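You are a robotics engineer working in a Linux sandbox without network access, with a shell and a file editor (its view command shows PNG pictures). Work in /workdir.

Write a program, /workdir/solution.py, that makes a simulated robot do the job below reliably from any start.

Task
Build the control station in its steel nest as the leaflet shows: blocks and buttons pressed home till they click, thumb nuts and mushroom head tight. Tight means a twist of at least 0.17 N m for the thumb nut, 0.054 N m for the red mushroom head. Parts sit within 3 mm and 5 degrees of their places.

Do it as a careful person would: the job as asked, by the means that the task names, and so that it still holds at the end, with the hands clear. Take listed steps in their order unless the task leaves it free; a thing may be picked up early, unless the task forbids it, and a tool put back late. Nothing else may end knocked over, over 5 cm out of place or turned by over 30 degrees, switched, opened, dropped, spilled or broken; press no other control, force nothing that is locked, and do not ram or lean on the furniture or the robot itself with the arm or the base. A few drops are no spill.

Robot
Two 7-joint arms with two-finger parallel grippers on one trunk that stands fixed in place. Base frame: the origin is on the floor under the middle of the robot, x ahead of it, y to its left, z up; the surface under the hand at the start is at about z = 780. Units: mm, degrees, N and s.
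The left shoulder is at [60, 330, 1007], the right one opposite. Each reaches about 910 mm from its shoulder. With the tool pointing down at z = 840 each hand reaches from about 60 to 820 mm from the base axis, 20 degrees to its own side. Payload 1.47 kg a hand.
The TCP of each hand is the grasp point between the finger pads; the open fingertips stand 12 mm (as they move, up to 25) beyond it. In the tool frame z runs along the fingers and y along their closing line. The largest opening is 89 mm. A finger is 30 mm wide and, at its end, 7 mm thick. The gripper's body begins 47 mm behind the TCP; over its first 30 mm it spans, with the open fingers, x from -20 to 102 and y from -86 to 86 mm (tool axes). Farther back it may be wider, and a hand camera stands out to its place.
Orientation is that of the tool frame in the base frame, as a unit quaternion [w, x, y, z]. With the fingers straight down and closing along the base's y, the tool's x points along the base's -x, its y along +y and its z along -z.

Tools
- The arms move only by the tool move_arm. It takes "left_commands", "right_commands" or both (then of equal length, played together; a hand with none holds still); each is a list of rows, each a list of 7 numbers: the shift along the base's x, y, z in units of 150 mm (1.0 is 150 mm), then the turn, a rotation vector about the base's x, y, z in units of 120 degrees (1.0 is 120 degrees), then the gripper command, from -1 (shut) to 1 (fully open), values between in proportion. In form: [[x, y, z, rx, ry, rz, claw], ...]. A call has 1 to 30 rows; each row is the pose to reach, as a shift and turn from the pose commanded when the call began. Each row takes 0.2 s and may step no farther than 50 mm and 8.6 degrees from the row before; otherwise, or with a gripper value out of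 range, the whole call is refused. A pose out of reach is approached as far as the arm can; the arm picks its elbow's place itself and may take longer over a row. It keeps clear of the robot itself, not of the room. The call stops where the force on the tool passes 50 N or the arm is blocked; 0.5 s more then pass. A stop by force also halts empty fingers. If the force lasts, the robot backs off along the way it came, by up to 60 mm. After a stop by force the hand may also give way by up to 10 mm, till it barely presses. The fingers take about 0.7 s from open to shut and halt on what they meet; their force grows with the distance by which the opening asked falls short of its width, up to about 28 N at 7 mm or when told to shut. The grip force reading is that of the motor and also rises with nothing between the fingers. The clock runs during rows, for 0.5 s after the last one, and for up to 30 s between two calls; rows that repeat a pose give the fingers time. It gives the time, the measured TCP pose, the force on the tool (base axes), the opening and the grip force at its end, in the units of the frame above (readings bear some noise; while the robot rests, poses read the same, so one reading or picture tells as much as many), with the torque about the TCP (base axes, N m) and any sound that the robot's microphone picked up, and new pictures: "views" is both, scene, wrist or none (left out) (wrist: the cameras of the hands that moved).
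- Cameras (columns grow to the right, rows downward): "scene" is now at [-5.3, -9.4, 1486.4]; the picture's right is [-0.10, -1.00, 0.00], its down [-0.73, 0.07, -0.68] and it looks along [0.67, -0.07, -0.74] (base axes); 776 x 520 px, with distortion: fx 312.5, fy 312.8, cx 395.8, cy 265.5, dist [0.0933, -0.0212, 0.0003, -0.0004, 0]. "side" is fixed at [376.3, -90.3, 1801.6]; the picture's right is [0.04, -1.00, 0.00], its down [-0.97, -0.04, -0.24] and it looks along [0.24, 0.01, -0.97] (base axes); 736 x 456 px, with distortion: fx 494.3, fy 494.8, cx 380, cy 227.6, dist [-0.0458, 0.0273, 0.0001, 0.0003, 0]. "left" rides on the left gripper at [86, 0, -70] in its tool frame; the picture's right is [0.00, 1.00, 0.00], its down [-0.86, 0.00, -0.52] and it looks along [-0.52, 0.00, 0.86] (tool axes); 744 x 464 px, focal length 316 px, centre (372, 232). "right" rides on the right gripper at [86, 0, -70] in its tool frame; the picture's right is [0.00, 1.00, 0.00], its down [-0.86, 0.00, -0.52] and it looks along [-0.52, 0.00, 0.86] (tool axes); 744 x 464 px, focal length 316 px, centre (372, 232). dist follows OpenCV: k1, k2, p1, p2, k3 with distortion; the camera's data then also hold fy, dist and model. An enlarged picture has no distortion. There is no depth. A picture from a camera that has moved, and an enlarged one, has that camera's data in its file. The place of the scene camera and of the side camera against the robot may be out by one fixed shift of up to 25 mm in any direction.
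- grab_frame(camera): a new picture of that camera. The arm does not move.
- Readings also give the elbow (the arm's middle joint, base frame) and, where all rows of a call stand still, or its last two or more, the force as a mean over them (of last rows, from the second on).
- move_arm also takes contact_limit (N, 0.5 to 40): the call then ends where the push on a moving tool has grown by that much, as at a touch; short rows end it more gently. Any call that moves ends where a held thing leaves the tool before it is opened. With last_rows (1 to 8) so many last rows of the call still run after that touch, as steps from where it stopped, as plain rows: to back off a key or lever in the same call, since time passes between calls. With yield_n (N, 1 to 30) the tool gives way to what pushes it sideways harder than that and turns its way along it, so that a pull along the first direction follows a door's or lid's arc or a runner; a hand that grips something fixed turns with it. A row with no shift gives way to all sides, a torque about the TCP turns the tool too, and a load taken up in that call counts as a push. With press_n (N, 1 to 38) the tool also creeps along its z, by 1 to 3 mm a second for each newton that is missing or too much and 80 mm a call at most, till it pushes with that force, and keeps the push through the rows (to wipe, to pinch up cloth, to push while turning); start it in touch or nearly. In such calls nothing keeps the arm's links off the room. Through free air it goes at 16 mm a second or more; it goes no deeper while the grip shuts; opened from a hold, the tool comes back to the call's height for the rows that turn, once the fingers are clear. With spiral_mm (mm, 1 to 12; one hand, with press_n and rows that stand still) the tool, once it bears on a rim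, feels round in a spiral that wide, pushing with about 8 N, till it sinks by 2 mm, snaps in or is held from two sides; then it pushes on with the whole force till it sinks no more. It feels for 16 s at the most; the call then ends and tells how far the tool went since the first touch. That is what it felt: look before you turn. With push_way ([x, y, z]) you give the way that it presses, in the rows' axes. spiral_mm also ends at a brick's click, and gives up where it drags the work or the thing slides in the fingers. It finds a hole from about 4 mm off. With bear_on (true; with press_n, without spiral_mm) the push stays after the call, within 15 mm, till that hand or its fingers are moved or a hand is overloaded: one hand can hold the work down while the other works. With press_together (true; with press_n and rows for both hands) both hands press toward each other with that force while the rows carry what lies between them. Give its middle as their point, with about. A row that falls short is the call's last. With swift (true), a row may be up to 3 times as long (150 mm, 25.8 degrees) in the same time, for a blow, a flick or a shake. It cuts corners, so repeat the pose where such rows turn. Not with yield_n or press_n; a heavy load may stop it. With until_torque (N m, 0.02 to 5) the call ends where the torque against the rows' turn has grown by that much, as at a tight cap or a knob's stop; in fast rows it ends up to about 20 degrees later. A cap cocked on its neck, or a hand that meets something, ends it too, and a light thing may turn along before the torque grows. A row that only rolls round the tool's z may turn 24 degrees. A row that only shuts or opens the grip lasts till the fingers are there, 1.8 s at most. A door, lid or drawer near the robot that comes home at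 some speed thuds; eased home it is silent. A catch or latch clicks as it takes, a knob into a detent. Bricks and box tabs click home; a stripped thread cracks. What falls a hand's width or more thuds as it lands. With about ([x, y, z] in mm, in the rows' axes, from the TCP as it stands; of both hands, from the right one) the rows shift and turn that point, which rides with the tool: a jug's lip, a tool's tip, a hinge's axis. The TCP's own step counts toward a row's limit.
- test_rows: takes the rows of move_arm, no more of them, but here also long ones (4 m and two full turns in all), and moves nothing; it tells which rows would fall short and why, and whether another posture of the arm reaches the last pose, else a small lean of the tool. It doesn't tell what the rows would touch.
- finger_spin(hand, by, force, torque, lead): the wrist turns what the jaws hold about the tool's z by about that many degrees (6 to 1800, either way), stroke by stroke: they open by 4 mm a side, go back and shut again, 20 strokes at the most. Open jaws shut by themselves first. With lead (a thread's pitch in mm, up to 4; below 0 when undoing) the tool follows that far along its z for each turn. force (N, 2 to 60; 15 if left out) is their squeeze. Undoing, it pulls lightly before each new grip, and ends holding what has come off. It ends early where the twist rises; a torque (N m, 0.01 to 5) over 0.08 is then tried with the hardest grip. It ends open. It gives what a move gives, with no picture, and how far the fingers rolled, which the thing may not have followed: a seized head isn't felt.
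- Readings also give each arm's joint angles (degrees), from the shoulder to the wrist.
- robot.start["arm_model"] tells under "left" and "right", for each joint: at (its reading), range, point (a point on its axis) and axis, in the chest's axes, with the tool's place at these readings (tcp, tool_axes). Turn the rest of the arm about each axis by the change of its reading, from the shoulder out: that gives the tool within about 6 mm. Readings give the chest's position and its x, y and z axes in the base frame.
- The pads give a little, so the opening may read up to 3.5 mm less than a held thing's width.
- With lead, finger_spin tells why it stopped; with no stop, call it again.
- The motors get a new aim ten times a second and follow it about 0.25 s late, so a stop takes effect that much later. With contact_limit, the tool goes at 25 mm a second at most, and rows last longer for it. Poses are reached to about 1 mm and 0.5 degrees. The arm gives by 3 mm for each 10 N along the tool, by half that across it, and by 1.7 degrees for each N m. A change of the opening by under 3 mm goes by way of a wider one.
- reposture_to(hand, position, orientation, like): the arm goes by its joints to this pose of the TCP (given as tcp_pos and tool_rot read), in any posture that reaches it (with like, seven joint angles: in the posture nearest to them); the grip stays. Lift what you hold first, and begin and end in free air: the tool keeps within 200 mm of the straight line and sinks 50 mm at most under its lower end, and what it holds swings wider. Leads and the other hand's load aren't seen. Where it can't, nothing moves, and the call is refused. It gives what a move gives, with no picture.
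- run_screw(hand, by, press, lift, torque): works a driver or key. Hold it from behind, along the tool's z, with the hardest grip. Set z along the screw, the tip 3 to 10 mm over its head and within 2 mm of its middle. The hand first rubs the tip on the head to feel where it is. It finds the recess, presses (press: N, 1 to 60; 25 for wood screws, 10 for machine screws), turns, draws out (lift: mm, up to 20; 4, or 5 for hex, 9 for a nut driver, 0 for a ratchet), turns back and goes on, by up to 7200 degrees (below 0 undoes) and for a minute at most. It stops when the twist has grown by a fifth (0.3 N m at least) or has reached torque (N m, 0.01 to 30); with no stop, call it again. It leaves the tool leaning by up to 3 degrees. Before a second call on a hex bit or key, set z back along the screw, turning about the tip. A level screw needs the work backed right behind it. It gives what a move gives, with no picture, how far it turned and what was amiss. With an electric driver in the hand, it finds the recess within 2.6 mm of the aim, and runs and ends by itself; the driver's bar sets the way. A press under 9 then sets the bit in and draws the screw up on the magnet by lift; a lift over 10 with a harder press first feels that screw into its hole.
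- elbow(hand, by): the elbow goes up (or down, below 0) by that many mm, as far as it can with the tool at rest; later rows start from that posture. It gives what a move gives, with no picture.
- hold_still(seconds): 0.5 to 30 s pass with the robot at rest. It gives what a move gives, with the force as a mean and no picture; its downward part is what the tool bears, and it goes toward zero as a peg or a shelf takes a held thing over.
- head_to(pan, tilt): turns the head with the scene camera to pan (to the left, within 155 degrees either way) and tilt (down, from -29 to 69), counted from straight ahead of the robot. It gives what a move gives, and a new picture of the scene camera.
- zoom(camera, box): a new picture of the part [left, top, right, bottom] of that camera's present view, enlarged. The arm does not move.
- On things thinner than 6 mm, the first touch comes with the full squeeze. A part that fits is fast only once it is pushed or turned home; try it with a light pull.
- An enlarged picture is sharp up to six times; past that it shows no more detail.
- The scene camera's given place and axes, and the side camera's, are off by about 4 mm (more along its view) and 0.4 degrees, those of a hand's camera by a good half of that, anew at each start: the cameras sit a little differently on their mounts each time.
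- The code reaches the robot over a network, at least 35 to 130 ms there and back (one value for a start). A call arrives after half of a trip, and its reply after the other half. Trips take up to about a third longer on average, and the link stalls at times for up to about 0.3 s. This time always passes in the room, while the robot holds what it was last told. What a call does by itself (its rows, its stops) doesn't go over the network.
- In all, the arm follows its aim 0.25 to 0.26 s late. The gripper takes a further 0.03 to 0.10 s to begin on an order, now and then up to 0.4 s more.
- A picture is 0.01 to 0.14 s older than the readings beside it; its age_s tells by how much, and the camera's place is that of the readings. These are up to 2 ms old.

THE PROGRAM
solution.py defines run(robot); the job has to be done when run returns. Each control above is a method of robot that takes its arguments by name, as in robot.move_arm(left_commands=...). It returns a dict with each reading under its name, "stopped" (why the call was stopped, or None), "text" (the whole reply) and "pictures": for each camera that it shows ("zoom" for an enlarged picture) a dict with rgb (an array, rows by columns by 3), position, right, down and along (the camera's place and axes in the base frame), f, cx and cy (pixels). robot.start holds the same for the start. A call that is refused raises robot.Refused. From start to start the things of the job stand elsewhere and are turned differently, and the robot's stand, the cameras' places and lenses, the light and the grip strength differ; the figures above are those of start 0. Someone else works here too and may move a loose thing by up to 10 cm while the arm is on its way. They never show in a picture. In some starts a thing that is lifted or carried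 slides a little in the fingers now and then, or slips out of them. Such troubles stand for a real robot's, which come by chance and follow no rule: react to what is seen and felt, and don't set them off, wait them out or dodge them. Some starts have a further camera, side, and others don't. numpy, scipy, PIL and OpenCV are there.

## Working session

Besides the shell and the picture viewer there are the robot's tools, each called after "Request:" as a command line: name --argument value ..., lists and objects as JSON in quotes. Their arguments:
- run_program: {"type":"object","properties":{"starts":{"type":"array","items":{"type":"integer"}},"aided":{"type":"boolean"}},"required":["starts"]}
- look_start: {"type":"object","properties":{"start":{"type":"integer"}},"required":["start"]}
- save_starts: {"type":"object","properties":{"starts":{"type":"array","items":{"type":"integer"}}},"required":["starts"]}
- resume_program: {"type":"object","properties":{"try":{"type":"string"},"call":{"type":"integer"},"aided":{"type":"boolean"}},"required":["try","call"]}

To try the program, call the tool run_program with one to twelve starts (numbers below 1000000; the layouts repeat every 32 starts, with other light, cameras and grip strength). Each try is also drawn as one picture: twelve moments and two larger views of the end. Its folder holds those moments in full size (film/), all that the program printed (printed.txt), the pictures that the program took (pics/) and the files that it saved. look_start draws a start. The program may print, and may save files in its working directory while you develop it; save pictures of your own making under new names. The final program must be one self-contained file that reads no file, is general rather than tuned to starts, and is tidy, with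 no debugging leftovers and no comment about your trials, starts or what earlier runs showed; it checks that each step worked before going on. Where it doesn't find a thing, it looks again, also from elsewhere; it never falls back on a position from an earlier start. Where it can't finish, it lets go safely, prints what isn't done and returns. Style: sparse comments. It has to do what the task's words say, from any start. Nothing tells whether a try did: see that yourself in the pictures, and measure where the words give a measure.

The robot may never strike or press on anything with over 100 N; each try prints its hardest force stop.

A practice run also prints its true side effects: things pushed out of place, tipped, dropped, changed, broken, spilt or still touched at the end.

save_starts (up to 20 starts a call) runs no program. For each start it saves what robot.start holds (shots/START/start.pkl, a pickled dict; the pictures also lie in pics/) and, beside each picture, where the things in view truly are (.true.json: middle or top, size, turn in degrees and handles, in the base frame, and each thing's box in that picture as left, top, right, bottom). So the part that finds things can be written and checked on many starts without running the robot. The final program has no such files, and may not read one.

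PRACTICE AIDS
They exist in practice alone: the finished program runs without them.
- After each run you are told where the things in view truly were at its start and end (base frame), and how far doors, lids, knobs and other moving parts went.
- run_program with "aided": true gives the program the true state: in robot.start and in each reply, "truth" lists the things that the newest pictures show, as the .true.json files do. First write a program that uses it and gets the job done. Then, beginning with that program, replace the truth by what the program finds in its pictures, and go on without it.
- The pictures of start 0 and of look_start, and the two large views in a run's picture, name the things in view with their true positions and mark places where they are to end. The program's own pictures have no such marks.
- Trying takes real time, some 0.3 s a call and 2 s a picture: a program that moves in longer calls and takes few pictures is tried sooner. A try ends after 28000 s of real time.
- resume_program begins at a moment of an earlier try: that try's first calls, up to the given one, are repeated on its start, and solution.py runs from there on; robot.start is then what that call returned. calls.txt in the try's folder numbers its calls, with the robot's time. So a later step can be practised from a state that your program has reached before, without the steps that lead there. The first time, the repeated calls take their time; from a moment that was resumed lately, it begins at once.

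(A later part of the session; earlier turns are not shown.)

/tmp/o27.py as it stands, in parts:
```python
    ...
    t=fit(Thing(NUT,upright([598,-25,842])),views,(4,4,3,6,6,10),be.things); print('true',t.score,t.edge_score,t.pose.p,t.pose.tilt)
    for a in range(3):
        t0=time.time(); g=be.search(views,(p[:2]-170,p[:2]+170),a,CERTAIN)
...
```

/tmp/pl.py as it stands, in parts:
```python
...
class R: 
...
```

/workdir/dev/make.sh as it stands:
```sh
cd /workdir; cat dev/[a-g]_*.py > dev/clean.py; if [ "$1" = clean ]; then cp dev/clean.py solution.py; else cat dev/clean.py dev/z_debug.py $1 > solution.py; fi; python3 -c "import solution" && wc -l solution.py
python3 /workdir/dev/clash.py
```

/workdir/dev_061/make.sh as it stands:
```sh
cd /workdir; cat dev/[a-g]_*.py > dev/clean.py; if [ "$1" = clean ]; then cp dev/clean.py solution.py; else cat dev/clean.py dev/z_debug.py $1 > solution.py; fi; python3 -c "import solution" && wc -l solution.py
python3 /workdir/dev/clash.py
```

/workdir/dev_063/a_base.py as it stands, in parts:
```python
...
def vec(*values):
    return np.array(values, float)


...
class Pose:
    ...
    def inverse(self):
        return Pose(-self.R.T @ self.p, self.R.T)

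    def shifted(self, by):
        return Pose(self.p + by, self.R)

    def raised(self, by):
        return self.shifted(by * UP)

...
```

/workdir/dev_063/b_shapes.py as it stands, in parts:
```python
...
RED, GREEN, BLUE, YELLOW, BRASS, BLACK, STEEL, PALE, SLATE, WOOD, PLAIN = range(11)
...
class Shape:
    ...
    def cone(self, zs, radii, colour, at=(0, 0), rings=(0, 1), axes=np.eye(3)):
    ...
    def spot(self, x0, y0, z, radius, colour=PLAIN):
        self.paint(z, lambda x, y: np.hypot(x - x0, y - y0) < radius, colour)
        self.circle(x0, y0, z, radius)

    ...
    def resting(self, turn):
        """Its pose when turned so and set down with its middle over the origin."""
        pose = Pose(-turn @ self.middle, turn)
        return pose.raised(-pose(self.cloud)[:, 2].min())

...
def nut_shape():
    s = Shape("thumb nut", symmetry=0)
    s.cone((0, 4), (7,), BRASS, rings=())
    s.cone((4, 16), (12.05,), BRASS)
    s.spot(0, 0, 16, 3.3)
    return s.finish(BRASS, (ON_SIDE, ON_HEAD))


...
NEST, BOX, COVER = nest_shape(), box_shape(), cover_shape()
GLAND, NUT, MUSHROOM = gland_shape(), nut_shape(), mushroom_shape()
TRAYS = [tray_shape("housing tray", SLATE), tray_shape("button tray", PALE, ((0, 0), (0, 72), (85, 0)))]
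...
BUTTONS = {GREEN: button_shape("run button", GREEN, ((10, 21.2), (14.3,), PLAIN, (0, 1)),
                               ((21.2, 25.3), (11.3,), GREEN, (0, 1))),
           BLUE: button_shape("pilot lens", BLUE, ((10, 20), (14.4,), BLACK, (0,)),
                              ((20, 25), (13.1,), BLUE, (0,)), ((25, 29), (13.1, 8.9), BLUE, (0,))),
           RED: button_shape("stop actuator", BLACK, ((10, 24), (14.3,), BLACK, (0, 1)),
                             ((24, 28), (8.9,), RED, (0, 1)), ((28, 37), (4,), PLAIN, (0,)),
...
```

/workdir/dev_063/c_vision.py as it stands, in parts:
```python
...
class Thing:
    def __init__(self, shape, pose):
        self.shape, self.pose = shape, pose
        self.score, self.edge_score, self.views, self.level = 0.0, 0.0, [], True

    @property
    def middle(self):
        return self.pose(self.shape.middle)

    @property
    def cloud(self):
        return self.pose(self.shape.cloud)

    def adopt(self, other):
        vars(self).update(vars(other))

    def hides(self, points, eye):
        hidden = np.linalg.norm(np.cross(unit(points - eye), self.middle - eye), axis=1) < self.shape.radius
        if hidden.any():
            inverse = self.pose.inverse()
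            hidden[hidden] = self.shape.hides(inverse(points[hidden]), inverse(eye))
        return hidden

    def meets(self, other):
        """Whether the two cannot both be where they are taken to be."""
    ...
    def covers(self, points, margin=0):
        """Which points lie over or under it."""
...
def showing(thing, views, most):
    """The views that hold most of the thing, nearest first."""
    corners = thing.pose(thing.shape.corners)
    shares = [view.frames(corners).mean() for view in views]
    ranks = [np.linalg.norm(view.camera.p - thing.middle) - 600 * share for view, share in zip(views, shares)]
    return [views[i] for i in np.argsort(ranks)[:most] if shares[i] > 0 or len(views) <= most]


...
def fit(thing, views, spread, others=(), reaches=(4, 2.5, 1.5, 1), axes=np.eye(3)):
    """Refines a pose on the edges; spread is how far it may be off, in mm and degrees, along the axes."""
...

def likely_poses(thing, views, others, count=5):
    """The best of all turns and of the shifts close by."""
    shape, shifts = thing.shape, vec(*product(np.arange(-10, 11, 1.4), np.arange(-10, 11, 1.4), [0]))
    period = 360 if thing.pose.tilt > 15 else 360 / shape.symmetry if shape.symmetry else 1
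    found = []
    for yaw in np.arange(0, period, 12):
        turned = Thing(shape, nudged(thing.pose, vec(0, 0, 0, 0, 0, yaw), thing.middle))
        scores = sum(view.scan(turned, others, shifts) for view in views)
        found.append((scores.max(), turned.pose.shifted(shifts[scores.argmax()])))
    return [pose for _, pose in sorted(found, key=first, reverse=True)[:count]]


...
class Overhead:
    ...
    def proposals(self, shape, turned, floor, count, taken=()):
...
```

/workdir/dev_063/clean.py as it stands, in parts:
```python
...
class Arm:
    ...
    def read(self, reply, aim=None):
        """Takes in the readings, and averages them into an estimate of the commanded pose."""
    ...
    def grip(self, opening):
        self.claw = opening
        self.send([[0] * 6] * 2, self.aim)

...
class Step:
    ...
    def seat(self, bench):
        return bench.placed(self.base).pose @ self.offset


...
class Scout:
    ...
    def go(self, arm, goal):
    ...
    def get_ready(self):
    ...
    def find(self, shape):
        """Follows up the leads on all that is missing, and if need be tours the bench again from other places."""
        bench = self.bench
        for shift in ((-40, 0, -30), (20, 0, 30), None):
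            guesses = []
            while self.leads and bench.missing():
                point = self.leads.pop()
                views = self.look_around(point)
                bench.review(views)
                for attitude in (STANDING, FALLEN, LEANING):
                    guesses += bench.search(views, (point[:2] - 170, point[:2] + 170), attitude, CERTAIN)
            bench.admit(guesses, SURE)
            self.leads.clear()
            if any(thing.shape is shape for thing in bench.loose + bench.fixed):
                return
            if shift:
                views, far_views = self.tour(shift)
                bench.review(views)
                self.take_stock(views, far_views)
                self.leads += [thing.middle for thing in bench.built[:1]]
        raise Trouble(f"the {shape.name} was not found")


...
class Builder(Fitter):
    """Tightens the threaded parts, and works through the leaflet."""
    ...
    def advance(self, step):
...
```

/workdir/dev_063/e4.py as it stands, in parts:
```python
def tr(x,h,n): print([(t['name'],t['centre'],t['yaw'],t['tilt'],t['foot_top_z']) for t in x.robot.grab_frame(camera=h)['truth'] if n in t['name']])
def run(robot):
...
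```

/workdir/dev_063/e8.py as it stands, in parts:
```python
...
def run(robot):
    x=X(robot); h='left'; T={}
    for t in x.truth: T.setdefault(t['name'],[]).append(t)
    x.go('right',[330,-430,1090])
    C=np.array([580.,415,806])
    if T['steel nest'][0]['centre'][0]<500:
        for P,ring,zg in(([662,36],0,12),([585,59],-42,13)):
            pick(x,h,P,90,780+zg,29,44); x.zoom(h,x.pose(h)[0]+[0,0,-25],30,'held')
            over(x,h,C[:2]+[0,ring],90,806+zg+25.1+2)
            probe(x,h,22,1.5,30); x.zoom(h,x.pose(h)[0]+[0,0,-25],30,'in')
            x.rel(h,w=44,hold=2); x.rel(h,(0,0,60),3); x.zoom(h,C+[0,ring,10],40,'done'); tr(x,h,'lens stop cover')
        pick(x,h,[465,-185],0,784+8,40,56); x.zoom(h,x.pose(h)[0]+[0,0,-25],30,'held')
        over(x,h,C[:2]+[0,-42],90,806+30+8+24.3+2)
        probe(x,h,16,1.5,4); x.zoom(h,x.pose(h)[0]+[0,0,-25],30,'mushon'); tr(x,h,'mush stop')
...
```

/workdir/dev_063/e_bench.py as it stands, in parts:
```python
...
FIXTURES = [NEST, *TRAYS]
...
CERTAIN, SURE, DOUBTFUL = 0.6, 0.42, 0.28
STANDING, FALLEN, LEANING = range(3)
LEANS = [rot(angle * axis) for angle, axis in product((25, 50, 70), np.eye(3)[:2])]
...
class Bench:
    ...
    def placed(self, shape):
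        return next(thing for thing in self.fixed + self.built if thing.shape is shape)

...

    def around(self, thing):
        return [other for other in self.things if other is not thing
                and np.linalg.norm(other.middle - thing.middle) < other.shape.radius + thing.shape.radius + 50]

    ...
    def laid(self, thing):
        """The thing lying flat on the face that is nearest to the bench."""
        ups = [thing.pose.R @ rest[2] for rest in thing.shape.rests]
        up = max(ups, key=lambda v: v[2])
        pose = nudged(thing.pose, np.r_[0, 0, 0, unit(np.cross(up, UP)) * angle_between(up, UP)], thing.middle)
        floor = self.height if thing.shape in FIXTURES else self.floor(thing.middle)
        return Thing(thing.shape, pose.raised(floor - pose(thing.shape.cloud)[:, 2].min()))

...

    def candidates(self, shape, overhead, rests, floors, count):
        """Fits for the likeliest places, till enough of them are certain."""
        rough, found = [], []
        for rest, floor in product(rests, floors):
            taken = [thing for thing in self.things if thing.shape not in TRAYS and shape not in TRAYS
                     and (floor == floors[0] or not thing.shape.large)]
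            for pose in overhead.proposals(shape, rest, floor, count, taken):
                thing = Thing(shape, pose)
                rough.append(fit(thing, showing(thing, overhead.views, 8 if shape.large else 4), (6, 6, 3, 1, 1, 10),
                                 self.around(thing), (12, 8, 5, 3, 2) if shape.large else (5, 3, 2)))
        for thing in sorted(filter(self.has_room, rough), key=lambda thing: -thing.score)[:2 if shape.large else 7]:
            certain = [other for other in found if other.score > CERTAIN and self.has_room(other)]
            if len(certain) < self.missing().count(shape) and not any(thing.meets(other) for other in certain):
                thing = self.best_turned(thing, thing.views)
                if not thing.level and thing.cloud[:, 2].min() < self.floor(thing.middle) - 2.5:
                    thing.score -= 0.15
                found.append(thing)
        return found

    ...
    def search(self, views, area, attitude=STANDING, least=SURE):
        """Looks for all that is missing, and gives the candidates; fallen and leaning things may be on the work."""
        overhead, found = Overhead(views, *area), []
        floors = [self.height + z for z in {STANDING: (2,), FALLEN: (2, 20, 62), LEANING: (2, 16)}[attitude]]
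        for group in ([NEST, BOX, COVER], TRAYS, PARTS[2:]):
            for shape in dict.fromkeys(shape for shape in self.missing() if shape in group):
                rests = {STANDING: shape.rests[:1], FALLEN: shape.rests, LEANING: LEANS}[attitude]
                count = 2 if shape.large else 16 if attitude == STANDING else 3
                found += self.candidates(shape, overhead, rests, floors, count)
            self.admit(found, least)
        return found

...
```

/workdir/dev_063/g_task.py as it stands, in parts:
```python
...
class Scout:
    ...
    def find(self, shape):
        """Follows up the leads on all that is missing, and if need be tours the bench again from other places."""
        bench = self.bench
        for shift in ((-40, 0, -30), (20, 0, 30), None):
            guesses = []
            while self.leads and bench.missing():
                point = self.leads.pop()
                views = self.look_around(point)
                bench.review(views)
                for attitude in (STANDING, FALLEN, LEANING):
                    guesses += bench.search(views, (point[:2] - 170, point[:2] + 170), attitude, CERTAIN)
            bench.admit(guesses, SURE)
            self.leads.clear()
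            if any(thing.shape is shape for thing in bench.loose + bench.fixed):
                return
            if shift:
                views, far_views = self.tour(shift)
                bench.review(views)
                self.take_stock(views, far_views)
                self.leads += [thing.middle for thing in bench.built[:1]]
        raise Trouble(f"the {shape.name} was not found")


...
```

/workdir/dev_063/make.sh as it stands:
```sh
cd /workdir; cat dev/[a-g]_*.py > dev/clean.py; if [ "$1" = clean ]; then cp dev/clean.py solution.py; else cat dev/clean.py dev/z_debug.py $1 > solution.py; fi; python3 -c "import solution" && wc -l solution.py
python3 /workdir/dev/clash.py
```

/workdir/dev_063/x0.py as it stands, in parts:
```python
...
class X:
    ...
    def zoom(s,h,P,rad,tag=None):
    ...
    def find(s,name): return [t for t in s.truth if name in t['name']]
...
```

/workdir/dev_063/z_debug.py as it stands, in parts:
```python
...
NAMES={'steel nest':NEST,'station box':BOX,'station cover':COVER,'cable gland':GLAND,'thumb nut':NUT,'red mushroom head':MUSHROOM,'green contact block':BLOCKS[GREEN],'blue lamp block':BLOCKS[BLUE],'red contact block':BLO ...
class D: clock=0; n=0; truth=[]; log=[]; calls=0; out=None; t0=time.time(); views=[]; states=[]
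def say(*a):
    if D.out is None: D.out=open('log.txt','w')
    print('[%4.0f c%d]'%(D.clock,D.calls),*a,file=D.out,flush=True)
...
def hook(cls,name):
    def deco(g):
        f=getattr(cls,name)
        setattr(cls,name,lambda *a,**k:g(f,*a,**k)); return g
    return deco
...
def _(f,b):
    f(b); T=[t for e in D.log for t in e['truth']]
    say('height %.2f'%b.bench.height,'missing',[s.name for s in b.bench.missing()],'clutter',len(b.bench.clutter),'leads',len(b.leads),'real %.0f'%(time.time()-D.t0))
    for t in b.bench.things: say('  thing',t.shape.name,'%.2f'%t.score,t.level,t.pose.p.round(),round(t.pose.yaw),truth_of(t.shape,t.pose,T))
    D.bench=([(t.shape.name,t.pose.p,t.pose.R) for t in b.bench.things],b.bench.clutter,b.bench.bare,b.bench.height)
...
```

```bash
cd /workdir; python3 - <<'E'
import re
def sub(f,a,b):
    s=open(f).read(); assert s.count(a)==1,(f,a,s.count(a)); open(f,'w').write(s.replace(a,b))
sub('dev/c_vision.py','''def likely_poses(thing, views, others, count=5):
    """The best of all turns and of the shifts close by."""
    shape, shifts = thing.shape, vec(*product(np.arange(-10, 11, 1.4), np.arange(-10, 11, 1.4), [0]))
    period''','''def square(reach, step):
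    ticks = np.arange(-reach, reach + 1, step)
    return vec(*product(ticks, ticks, [0]))


def likely_poses(thing, views, others, shifts=square(10, 1.4), count=5):
    """The best of all turns and of these shifts."""
    shape = thing.shape
    period''')
f='dev/e_bench.py'
sub(f,'''    def around(self, thing):''','''    @property
    def lids(self):
        return [thing for thing in self.built if thing.shape is COVER]

    def support(self, thing):
        """The height of the level surface under the thing."""
        for lid in self.lids:
            if lid.covers(thing.middle) and thing.middle[2] > lid.pose(COVER.high)[2]:
                return lid.pose(COVER.high)[2]
        return self.height if thing.shape in FIXTURES else self.floor(thing.middle)

    def around(self, thing):''')
sub(f,'''        floor = self.height if thing.shape in FIXTURES else self.floor(thing.middle)
        return Thing(thing.shape, pose.raised(floor - pose(thing.shape.cloud)[:, 2].min()))''',
'''        return Thing(thing.shape, pose.raised(self.support(thing) - pose(thing.shape.cloud)[:, 2].min()))''')
sub(f,'''    def candidates(self, shape, overhead, rests, floors, count):
        """Fits for the likeliest places, till enough of them are certain."""
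        rough, found = [], []
        for rest, floor in product(rests, floors):
            taken = [thing for thing in self.things if thing.shape not in TRAYS and shape not in TRAYS
                     and (floor == floors[0] or not thing.shape.large)]
            for pose in overhead.proposals(shape, rest, floor, count, taken):
                thing = Thing(shape, pose)
                rough.append(fit(thing, showing(thing, overhead.views, 8 if shape.large else 4), (6, 6, 3, 1, 1, 10),
                                 self.around(thing), (12, 8, 5, 3, 2) if shape.large else (5, 3, 2)))
''','''    def can_rest(self, thing):
        """False if it is sunk into the bench, or hangs in the air."""
        foot = thing.cloud[:, 2].min()
        tops = [other.cloud[:, 2].max() for other in self.around(thing) if other.covers(thing.middle, 10)]
        return self.floor(thing.middle) - 2.5 < foot < max([self.height, *tops]) + 5

    def places_on_lid(self, shape, views):
        """Likely poses by the edges alone, as the cover's colours may not set a part off."""
        for lid, x, rest in product(self.lids, (-69, -23, 23, 69), shape.rests):
            thing = Thing(shape, lid.pose @ Pose([x, 0, COVER.high[2]]) @ shape.resting(rest))
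            shifts = square(25, 1.7) @ lid.pose.R.T
            for other in self.built:
                shifts = shifts[np.linalg.norm(thing.middle + shifts - other.middle, axis=1) > 18]
            yield from likely_poses(thing, showing(thing, views, 4), (), shifts, 1)

    def places(self, shape, overhead, attitude):
        rests, floors = {STANDING: (shape.rests[:1], [2]), FALLEN: (shape.rests, [2, 20, 62]),
                         LEANING: (LEANS, [2, 16])}[attitude]
        count = 2 if shape.large else 16 if attitude == STANDING else 3
        for rest, floor in product(rests, floors):
            taken = [thing for thing in self.things if thing.shape not in TRAYS and shape not in TRAYS
                     and (floor == floors[0] or not thing.shape.large)]
            yield from overhead.proposals(shape, rest, self.height + floor, count, taken)

    def candidates(self, shape, poses, views):
        """Fits for the likeliest of the poses, till enough of them are certain."""
        rough, found = [], []
        for thing in [Thing(shape, pose) for pose in poses]:
            rough.append(fit(thing, showing(thing, views, 8 if shape.large else 4), (6, 6, 3, 1, 1, 10),
                             self.around(thing), (12, 8, 5, 3, 2) if shape.large else (5, 3, 2)))
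''')
sub(f,'''                if not thing.level and thing.cloud[:, 2].min() < self.floor(thing.middle) - 2.5:
                    thing.score -= 0.15
''','''                if not thing.level and not self.can_rest(thing):
                    thing.score -= 0.2
''')
sub(f,'''        floors = [self.height + z for z in {STANDING: (2,), FALLEN: (2, 20, 62), LEANING: (2, 16)}[attitude]]
''','')
sub(f,'''                rests = {STANDING: shape.rests[:1], FALLEN: shape.rests, LEANING: LEANS}[attitude]
                count = 2 if shape.large else 16 if attitude == STANDING else 3
                found += self.candidates(shape, overhead, rests, floors, count)
''','''                poses = self.places_on_lid(shape, views) if attitude == ON_LID else self.places(shape, overhead, attitude)
                found += self.candidates(shape, poses, views)
''')
sub(f,'STANDING, FALLEN, LEANING = range(3)','STANDING, FALLEN, ON_LID, LEANING = ATTITUDES = range(4)')
sub('dev/g_task.py','for attitude in (STANDING, FALLEN, LEANING):','for attitude in ATTITUDES:')
E
sed -i 's/for a in range(3):/for a in range(4):/' /tmp/o27.py /tmp/se.py; python3 /tmp/o27.py
```

```text
[-1.39 -0.3   4.84] 0.39456967011725125 0.49042882555085665
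true 0.6284307788808745 0.6594846546570051 [597.09 -23.06 841.72] 4.051003191005625
0 1.2s [('0.06', [755.0, 3.0, 788.0], 0, True, False), ('0.04', [777.0, 3.0, 788.0], 0, True, False), ('0.04', [755.0, 104.0, 788.0], 0, True, False), ('0.03', [581.0, -122.0, 792.0], 0, True, False), ('0.03', [579.0, -122.0, 792.0], 0, True, False), ('0.03', [755.0, 60.0, 788.0], 0, True, False), ('0.03', [755.0, 63.0, 788.0], 0, True, False)]
1 10.1s [('0.37', [594.0, 108.0, 854.0], 90, True, False), ('0.54', [610.0, 107.0, 849.0], 5, False, False), ('0.35', [591.0, 1.0, 850.0], 180, True, False), ('0.26', [593.0, 51.0, 850.0], 180, True, False), ('0.26', [591.0, -0.0, 850.0], 0, True, False), ('0.34', [591.0, 51.0, 854.0], 90, True, False), ('0.18', [627.0, 4.0, 850.0], 180, True, False)]
2 25.7s [('0.60', [598.0, -24.0, 850.0], 0, True, False), ('0.59', [598.0, -22.0, 850.0], 180, True, False), ('0.39', [592.0, -46.0, 854.0], 90, True, False), ('0.41', [592.0, -24.0, 854.0], 90, True, False), ('0.33', [585.0, 55.0, 854.0], 90, True, False), ('0.35', [591.0, 89.0, 850.0], 180, True, False), ('0.36', [593.0, 99.0, 854.0], 90, True, False)]
3 10.9s [('-0.09', [751.0, 4.0, 782.0], 49, False, False), ('-0.13', [754.0, 108.0, 789.0], 51, False, False), ('-0.08', [747.0, 3.0, 786.0], 64, False, False), ('0.07', [754.0, 3.0, 788.0], 0, True, False), ('0.07', [755.0, 3.0, 788.0], 0, True, False), ('-0.08', [747.0, 3.0, 787.0], 64, False, False), ('0.07', [754.0, 3.0, 788.0], 0, True, False)]
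true 0.573873999613445 0.6202263423156774 [598.55 -24.18 841.67] 3.1416987419606768
0 1.0s [('0.06', [756.0, 1.0, 788.0], 0, True, False), ('0.15', [887.0, 47.0, 788.0], 0, True, False), ('0.02', [755.0, 38.0, 788.0], 0, True, False), ('0.04', [750.0, 87.0, 788.0], 0, True, False), ('0.03', [750.0, 113.0, 788.0], 0, True, False), ('0.02', [568.0, -122.0, 792.0], 0, True, False), ('0.02', [592.0, -122.0, 792.0], 0, True, False)]
1 4.7s [('0.36', [591.0, 48.0, 850.0], 180, True, False), ('0.61', [617.0, 104.0, 854.0], 89, False, False), ('0.28', [630.0, 95.0, 850.0], 180, True, False), ('0.18', [838.0, 37.0, 850.0], 178, False, False), ('0.71', [614.0, 107.0, 850.0], 0, True, False), ('0.17', [832.0, 34.0, 850.0], 2, False, False), ('0.22', [879.0, 43.0, 811.0], 179, False, False)]
2 23.1s [('0.56', [598.0, -25.0, 850.0], 0, True, False), ('0.58', [598.0, -25.0, 853.0], 174, False, False), ('0.41', [593.0, -25.0, 854.0], 90, True, False), ('0.45', [593.0, 89.0, 850.0], 177, False, False), ('0.37', [588.0, 41.0, 854.0], 90, True, False), ('0.37', [591.0, 47.0, 850.0], 180, True, False), ('0.44', [591.0, -1.0, 854.0], 96, False, False)]
3 4.2s [('0.13', [890.0, 57.0, 788.0], 0, True, False), ('0.29', [883.0, 41.0, 809.0], 71, False, False), ('0.07', [879.0, 53.0, 788.0], 0, True, False), ('0.32', [879.0, 58.0, 806.0], 46, False, False), ('0.27', [883.0, 42.0, 809.0], 71, False, False), ('0.31', [876.0, 56.0, 808.0], 46, False, False), ('0.21', [879.0, 45.0, 806.0], 24, False, False)]
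```

```bash
cd /workdir; python3 - <<'E'
def sub(f,a,b):
    s=open(f).read(); assert s.count(a)==1,(f,a,s.count(a)); open(f,'w').write(s.replace(a,b))
sub('dev/b_shapes.py','''    s.cone((0, 4), (7,), BRASS, rings=())
    s.cone((4, 16), (12.05,), BRASS)
    s.spot(0, 0, 16, 3.3)
''','''    s.cone((0, 4), (7,), BRASS, rings=(0,))
    s.cone((4, 16), (12.05,), BRASS)
    for z in (0, 16):
        s.spot(0, 0, z, 3.3)
''')
E
(python3 /tmp/o27.py | grep -v "^[03]") & python3 /tmp/se.py 1; wait; grep -n "" runs/064_start27/calls.txt | sed -n 335,365p; ls runs/064_start27/pics/*.png | awk -F/ '{print NR, $NF}' | sed -n 84,100p; grep zoom runs/064_start27/calls.txt | awk '{print NR,$0}' | sed -n 82,94p; ls runs/064_start27/pics/*.png | head -5
```

```text
062_start78 429 34s missing []
     True True blue lamp block 0.53 [552. 151. 813.] err xy [1.1 0.7] foot 0.0 yaw 0.2 tilt 88.7/90
     False False blue lamp block 0.47 [551. 150. 813.] err xy [-0.1  0.4] foot 1.6 yaw 0.9 tilt 89.7/90
      [402. 160.] t90 c14 1s -> [420. 160.] t0 c11 0s -> DIRECT c0 0s
061_start46 589 27s missing []
     True True gland 0.50 [578.  66. 816.] err xy [15.7 39.9] foot 0.5 yaw 17.5 tilt 85.9/3
     False False gland 0.45 [544.  66. 812.] err xy [-17.6  39.8] foot -4.3 yaw -94.2 tilt 72.7/3
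      FAIL 0s
062_start75 400 1s missing []
     True True thumb nut 0.69 [384.  -4. 787.] err xy [-19.  -58.2] foot -68.9 yaw 0.0 tilt 1.1/0
     False False thumb nut 0.00 [379.  19. 788.] err xy [-23.6 -35. ] foot -68.1 yaw 0.0 tilt 0.0/0
      DIRECT c1 0s
[-1.39 -0.3   4.84] 0.39456967011725125 0.49042882555085665
true 0.6284307788808745 0.6594846546570051 [597.09 -23.06 841.72] 4.051003191005625
1 8.3s [('0.37', [593.0, 108.0, 854.0], 90, True, False), ('0.28', [598.0, 104.0, 850.0], 180, True, False), ('0.54', [610.0, 107.0, 849.0], 5, False, False), ('0.26', [591.0, -0.0, 850.0], 0, True, False), ('0.22', [591.0, 7.0, 850.0], 180, True, False), ('0.23', [593.0, 53.0, 850.0], 180, True, False), ('0.23', [593.0, 51.0, 850.0], 0, True, False)]
2 24.4s [('0.60', [598.0, -24.0, 850.0], 0, True, False), ('0.45', [598.0, -23.0, 853.0], 175, False, False), ('0.45', [588.0, -23.0, 854.0], 90, True, False), ('0.45', [588.0, -23.0, 854.0], 90, True, False), ('0.52', [588.0, 103.0, 857.0], 80, False, False), ('0.63', [607.0, 104.0, 849.0], 178, False, False), ('0.53', [607.0, 105.0, 849.0], 7, False, False)]
true 0.573873999613445 0.6202263423156774 [598.55 -24.18 841.67] 3.1416987419606768
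1 4.3s [('0.28', [591.0, 48.0, 850.0], 180, True, False), ('0.52', [617.0, 103.0, 854.0], 90, True, False), ('0.31', [831.0, 31.0, 854.0], 89, False, False), ('0.71', [614.0, 107.0, 850.0], 0, True, False), ('0.18', [832.0, 34.0, 850.0], 2, False, False), ('0.24', [880.0, 42.0, 812.0], 177, False, False), ('0.28', [616.0, 102.0, 850.0], 180, True, False)]
2 21.0s [('0.56', [598.0, -25.0, 850.0], 0, True, False), ('0.44', [598.0, -25.0, 853.0], 175, False, False), ('0.47', [591.0, 84.0, 854.0], 90, True, False), ('0.38', [591.0, -26.0, 854.0], 90, True, False), ('0.36', [588.0, 42.0, 854.0], 90, True, False), ('0.35', [591.0, 86.0, 850.0], 0, True, False), ('0.31', [589.0, -2.0, 854.0], 90, True, False)]
335:335 547.1 s move_arm
336:336 548.2 s move_arm
337:337 553.2 s move_arm
338:338 553.3 s zoom
339:339 554.7 s move_arm
340:340 554.7 s zoom
341:341 559.3 s move_arm
342:342 562.5 s move_arm
343:343 562.5 s zoom
344:344 563.9 s move_arm
345:345 564.0 s zoom
346:346 588.1 s move_arm
347:347 591.1 s move_arm
348:348 591.2 s zoom
349:349 592.6 s move_arm
350:350 592.7 s zoom
351:351 597.1 s move_arm
352:352 600.3 s move_arm
353:353 600.3 s zoom
354:354 601.7 s move_arm
355:355 601.8 s zoom
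356:356 627.5 s move_arm
357:357 628.7 s reposture_to
358:358 634.7 s move_arm
359:359 634.8 s zoom
360:360 636.6 s move_arm
361:361 639.1 s reposture_to
362:362 641.9 s move_arm
363:363 641.9 s zoom
364:364 643.3 s move_arm
365:365 643.4 s zoom
84 370_zoom.png
85 375_zoom.png
86 380_zoom.png
87 382_zoom.png
88 385_zoom.png
89 387_zoom.png
90 391_zoom.png
91 393_zoom.png
92 396_zoom.png
93 398_zoom.png
94 403_zoom.png
95 407_zoom.png
96 409_zoom.png
97 412_zoom.png
98 414_zoom.png
99 420_zoom.png
100 423_zoom.png
82 338 553.3 s zoom
83 340 554.7 s zoom
84 343 562.5 s zoom
85 345 564.0 s zoom
86 348 591.2 s zoom
87 350 592.7 s zoom
88 353 600.3 s zoom
89 355 601.8 s zoom
90 359 634.8 s zoom
91 363 641.9 s zoom
92 365 643.4 s zoom
93 368 651.2 s zoom
94 370 652.6 s zoom
runs/064_start27/pics/000_left.png
runs/064_start27/pics/000_right.png
runs/064_start27/pics/000_scene.png
runs/064_start27/pics/000_side.png
runs/064_start27/pics/008_zoom.png
```

```bash
cd /workdir; sed -i 's/other.shape.radius + thing.shape.radius + 50\]/other.shape.radius + thing.shape.radius + 75]/' dev/e_bench.py; grep -n "radius + 75" dev/e_bench.py
cat > /tmp/drop2.py <<'E'

class Enough(Exception): pass
D.drop=False; D.entering=False
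@hook(Builder,'enter')
def _(f,b,arm,step,transfer):
    if D.drop:
        D.drop=False; lid=b.bench.placed(COVER); seat=step.seat(b.bench)
        o=lid.pose.R@vec(D.rng.uniform(-35,35)-(20*np.sign(step.offset.p[0]) if step.shape is NUT else 0),D.rng.uniform(-26,26),0)
        b.go(arm,(seat@transfer.goal_spin).raised(step.hover).shifted(o)@arm.held.pose.inverse())
        say('DROP',arm.held.shape.name,o.round()); held=arm.held; arm.held=None; arm.grip(arm.width+8); arm.robot.hold_still(seconds=2); arm.held=held
        r=arm.robot.zoom(camera=arm.name,box=[0,0,744,464])
        for t in r['truth']:
            if NAMES.get(t['name']) is arm.held.shape: say('LIES',t['name'],np.round(t['centre']),t['foot_top_z'],'tilt',t.get('tilt'),'yaw',t['yaw'])
        arm.grip(0)
    return f(b,arm,step,transfer)
@hook(Arm,'send')
def _(f,arm,*a,**o):
    if time.time()-D.t0>D.cap: raise Enough()
    return f(arm,*a,**o)
_b0=Builder.build
def _build(b):
    if any(t['name']=='steel nest' and np.hypot(t['centre'][0]-613,t['centre'][1]-30)<2 for t in b.arms[0].robot.start['truth']): return _b0(b)
    b.get_ready(); b.find(NEST); D.rng=np.random.default_rng(int(b.bench.placed(NEST).pose.p[0]*10))
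    for step in b.steps:
        if step.base is BOX and step.shape is not COVER and step.shape is not GLAND and 0: continue
        D.drop=step.base in (COVER,BUTTONS[RED]) and D.rng.random()<(1 if step.shape is NUT else 0.7)
        if not any(t.shape is step.base for t in b.bench.fixed+b.bench.built): continue
        for n in range(7):
            if not step.part:
                try: b.advance(step)
                except Trouble as t:
                    if 'not found' in str(t): break
        step.done=bool(step.part); say('RESULT',step.shape.name,step.done,'real %.0f'%(time.time()-D.t0))
Builder.build=_build; D.cap=1000

_sc=Builder.stand_clear
def _s(b): D.cap+=100; _sc(b)
Builder.stand_clear=_s
E
sh dev/make.sh /tmp/drop2.py
```

```text
52:                and np.linalg.norm(other.middle - thing.middle) < other.shape.radius + thing.shape.radius + 75]
2155 solution.py
twice: ['run']
undefined: set()
```

Request:
run_program --starts '[27,48,49,53]' --aided true

```text
start 27: the program ran to its end; ended at 676 s after 412 calls; force stops 0; side effects: none; picture: runs/065_start27/film.png
truly, at the start (base frame, mm): steel nest middle [613.0, 30.0, 789.0], turned -90.0 degrees; station box middle [548.0, 311.0, 817.0], turned -90.0 degrees; cable gland middle [708.0, 371.0, 794.0], turned -90.0 degrees; cable gland middle [763.0, 30.0, 790.0], turned 36.0 degrees; station cover middle [638.0, 311.0, 795.0], turned -90.0 degrees; green contact block middle [460.0, -237.0, 797.0], turned 26.0 degrees; blue lamp block middle [621.0, -183.0, 801.0], turned -48.0 degrees; red contact block middle [543.0, -134.0, 801.0], turned 67.0 degrees; thumb nut middle [712.0, -24.0, 788.0], turned 88.0 degrees; thumb nut middle [506.0, -17.0, 788.0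], turned 108.0 degrees; green run button middle [560.0, -367.0, 797.0], turned 121.0 degrees; blue pilot lens middle [545.0, -188.0, 798.0], turned 16.0 degrees; stop actuator middle [667.0, -132.0, 803.0], turned 76.0 degrees; red mushroom head middle [739.0, -182.0, 793.0], turned -149.0 degrees; button tray middle [608.0, -255.0, 787.0], turned -90.0 degrees
truly, at the end (base frame, mm): steel nest middle [613.0, 30.0, 789.0], turned -90.0 degrees; station box middle [613.0, 30.0, 823.0], turned -90.0 degrees; cable gland middle [613.0, -74.0, 810.0], turned -90.0 degrees; cable gland middle [614.0, 135.0, 810.0], turned 90.0 degrees; station cover middle [614.0, 30.0, 831.0], turned -90.0 degrees; green contact block middle [613.0, 72.0, 812.0], turned 89.0 degrees; blue lamp block middle [613.0, 30.0, 812.0], turned -91.0 degrees; red contact block middle [613.0, -12.0, 812.0], turned 90.0 degrees; thumb nut middle [613.0, -50.0, 850.0], turned 65.0 degrees; thumb nut middle [614.0, 110.0, 850.0], turned 117.0 degrees; green run button middle [614.0, 72.0, 845.0], turned -105.0 degrees; blue pilot lens middle [545.0, -188.0, 798.0], turned 16.0 degrees; stop actuator middle [667.0, -132.0, 803.0], turned 76.0 degrees; red mushroom head middle [739.0, -182.0, 793.0], turned -149.0 degrees; target sheet middle [824.0, 65.0, 780.0]; housing tray middle [616.0, 311.0, 787.0], turned -90.0 degrees
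^
  File "solution.py", line 2135, in _
    if time.time()-D.t0>D.cap: raise Enough()
                               ^^^^^^^^^^^^^^
<run_path>.Enough

start 48: the program ran to its end; ended at 679 s after 395 calls; force stops 0; side effects: cs run is still touched; picture: runs/065_start48/film.png
truly, at the start (base frame, mm): steel nest middle [563.0, 180.0, 789.0], turned -90.0 degrees; station box middle [490.0, 465.0, 817.0], turned -90.0 degrees; cable gland middle [650.0, 525.0, 794.0], turned -90.0 degrees; cable gland middle [726.0, 412.0, 790.0], turned -24.0 degrees; station cover middle [580.0, 465.0, 795.0], turned -90.0 degrees; green contact block middle [419.0, 49.0, 797.0], turned -123.0 degrees; blue lamp block middle [607.0, -61.0, 801.0], turned 46.0 degrees; red contact block middle [677.0, 142.0, 797.0], turned -36.0 degrees; thumb nut middle [736.0, 185.0, 788.0], turned 89.0 degrees; thumb nut middle [553.0, 9.0, 792.0], turned -100.0 degrees; green run button middle [523.0, -82.0, 797.0], turned -35.0 degrees; blue pilot lens middle [450.0, 228.0, 794.0], turned -154.0 degrees; stop actuator middle [712.0, 22.0, 799.0], turned 35.0 degrees; red mushroom head middle [504.0, -220.0, 795.0], turned 109.0 degrees; housing tray middle [558.0, 465.0, 787.0], turned -90.0 degrees; button tray middle [558.0, -105.0, 787.0], turned -90.0 degrees
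truly, at the end (base frame, mm): steel nest middle [563.0, 180.0, 789.0], turned -90.0 degrees; station box middle [564.0, 179.0, 823.0], turned -90.0 degrees; cable gland middle [563.0, 283.0, 810.0], turned 90.0 degrees; cable gland middle [564.0, 75.0, 809.0], turned -90.0 degrees; station cover middle [565.0, 179.0, 831.0], turned -90.0 degrees; green contact block middle [564.0, 221.0, 812.0], turned -90.0 degrees; blue lamp block middle [564.0, 179.0, 812.0], turned 89.0 degrees; red contact block middle [564.0, 137.0, 812.0], turned -90.0 degrees; thumb nut middle [564.0, 99.0, 856.0], turned 88.0 degrees; thumb nut middle [564.0, 259.0, 856.0], turned -40.0 degrees; green run button middle [568.0, 215.0, 855.0], turned -51.0 degrees; blue pilot lens middle [450.0, 228.0, 794.0], turned -154.0 degrees; stop actuator middle [712.0, 22.0, 799.0], turned 35.0 degrees; red mushroom head middle [504.0, -220.0, 795.0], turned 109.0 degrees; target sheet middle [774.0, 215.0, 780.0]; housing tray middle [558.0, 465.0, 787.0], turned -90.0 degrees
truly, parts that move: rear probe pin slides from 0 (shut) to 2 (open) mm: -0 at the start, -0 to -0 on the way, -0 at the end
^
  File "solution.py", line 2135, in _
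    if time.time()-D.t0>D.cap: raise Enough()
                               ^^^^^^^^^^^^^^
<run_path>.Enough

start 49: the program ran to its end; ended at 694 s after 407 calls; force stops 0; side effects: none; picture: runs/065_start49/film.png
truly, at the start (base frame, mm): steel nest middle [572.0, 125.0, 789.0], turned -8.0 degrees; station box middle [490.0, 365.0, 817.0], turned -90.0 degrees; cable gland middle [650.0, 425.0, 794.0], turned -90.0 degrees; cable gland middle [721.0, 386.0, 790.0], turned 79.0 degrees; station cover middle [580.0, 365.0, 795.0], turned -90.0 degrees; green contact block middle [565.0, -2.0, 797.0], turned -52.0 degrees; blue lamp block middle [517.0, -287.0, 801.0], turned 66.0 degrees; red contact block middle [456.0, 18.0, 797.0], turned 65.0 degrees; thumb nut middle [515.0, -227.0, 792.0], turned -168.0 degrees; thumb nut middle [725.0, -47.0, 788.0], turned 6.0 degrees; green run button middle [558.0, -290.0, 797.0], turned 0.0 degrees; blue pilot lens middle [651.0, 4.0, 794.0], turned 74.0 degrees; stop actuator middle [630.0, -205.0, 803.0], turned 0.0 degrees; red mushroom head middle [630.0, -290.0, 795.0], turned 0.0 degrees; button tray middle [558.0, -205.0, 787.0], turned -90.0 degrees; housing tray middle [558.0, 365.0, 787.0], turned -90.0 degrees
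truly, at the end (base frame, mm): steel nest middle [572.0, 125.0, 789.0], turned -8.0 degrees; station box middle [573.0, 125.0, 823.0], turned -8.0 degrees; cable gland middle [469.0, 139.0, 810.0], turned 172.0 degrees; cable gland middle [676.0, 110.0, 810.0], turned -8.0 degrees; station cover middle [573.0, 124.0, 831.0], turned -8.0 degrees; green contact block middle [531.0, 130.0, 812.0], turned -9.0 degrees; blue lamp block middle [573.0, 125.0, 812.0], turned 172.0 degrees; red contact block middle [614.0, 119.0, 812.0], turned -8.0 degrees; thumb nut middle [493.0, 136.0, 856.0], turned -117.0 degrees; thumb nut middle [652.0, 113.0, 856.0], turned 5.0 degrees; green run button middle [532.0, 131.0, 845.0], turned 27.0 degrees; blue pilot lens middle [573.0, 124.0, 847.0], turned 80.0 degrees; stop actuator middle [630.0, -205.0, 803.0], turned 0.0 degrees; red mushroom head middle [630.0, -290.0, 795.0], turned 0.0 degrees; target sheet middle [774.0, 116.0, 780.0]; housing tray middle [558.0, 365.0, 787.0], turned -90.0 degrees
^
  File "solution.py", line 2135, in _
    if time.time()-D.t0>D.cap: raise Enough()
                               ^^^^^^^^^^^^^^
<run_path>.Enough

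start 53: the program ran to its end; ended at 663 s after 378 calls; force stops 0; side effects: none; picture: runs/065_start53/film.png
truly, at the start (base frame, mm): steel nest middle [563.0, 30.0, 789.0], turned -90.0 degrees; station box middle [524.0, 297.0, 817.0], turned 101.0 degrees; cable gland middle [605.0, 198.0, 794.0], turned 45.0 degrees; cable gland middle [791.0, 308.0, 790.0], turned 138.0 degrees; station cover middle [706.0, 112.0, 791.0], turned -94.0 degrees; green contact block middle [478.0, -230.0, 801.0], turned 25.0 degrees; blue lamp block middle [482.0, -274.0, 801.0], turned -75.0 degrees; red contact block middle [439.0, 60.0, 797.0], turned -134.0 degrees; thumb nut middle [425.0, -9.0, 788.0], turned 56.0 degrees; thumb nut middle [731.0, -35.0, 788.0], turned 77.0 degrees; green run button middle [497.0, -168.0, 797.0], turned 32.0 degrees; blue pilot lens middle [738.0, -203.0, 794.0], turned 155.0 degrees; stop actuator middle [671.0, -36.0, 799.0], turned -120.0 degrees; red mushroom head middle [613.0, -184.0, 795.0], turned -144.0 degrees; button tray middle [558.0, -255.0, 787.0], turned -90.0 degrees; orange wooden block middle [449.0, -461.0, 802.0], turned -12.0 degrees
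truly, at the end (base frame, mm): steel nest middle [563.0, 30.0, 789.0], turned -90.0 degrees; station box middle [563.0, 30.0, 823.0], turned -90.0 degrees; cable gland middle [564.0, -75.0, 810.0], turned -90.0 degrees; cable gland middle [563.0, 134.0, 810.0], turned 90.0 degrees; station cover middle [563.0, 29.0, 831.0], turned -90.0 degrees; green contact block middle [563.0, 72.0, 812.0], turned 90.0 degrees; blue lamp block middle [563.0, 30.0, 812.0], turned -90.0 degrees; red contact block middle [563.0, -12.0, 812.0], turned -90.0 degrees; thumb nut middle [563.0, 110.0, 856.0], turned 93.0 degrees; thumb nut middle [564.0, -50.0, 856.0], turned 66.0 degrees; green run button middle [554.0, 81.0, 855.0], turned 76.0 degrees; blue pilot lens middle [738.0, -203.0, 794.0], turned 155.0 degrees; stop actuator middle [671.0, -36.0, 799.0], turned -120.0 degrees; red mushroom head middle [613.0, -184.0, 795.0], turned -144.0 degrees; orange wooden block middle [449.0, -461.0, 802.0], turned -12.0 degrees; housing tray middle [548.0, 307.0, 787.0], turned -92.0 degrees
^
  File "solution.py", line 2135, in _
    if time.time()-D.t0>D.cap: raise Enough()
                               ^^^^^^^^^^^^^^
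<run_path>.Enough
```

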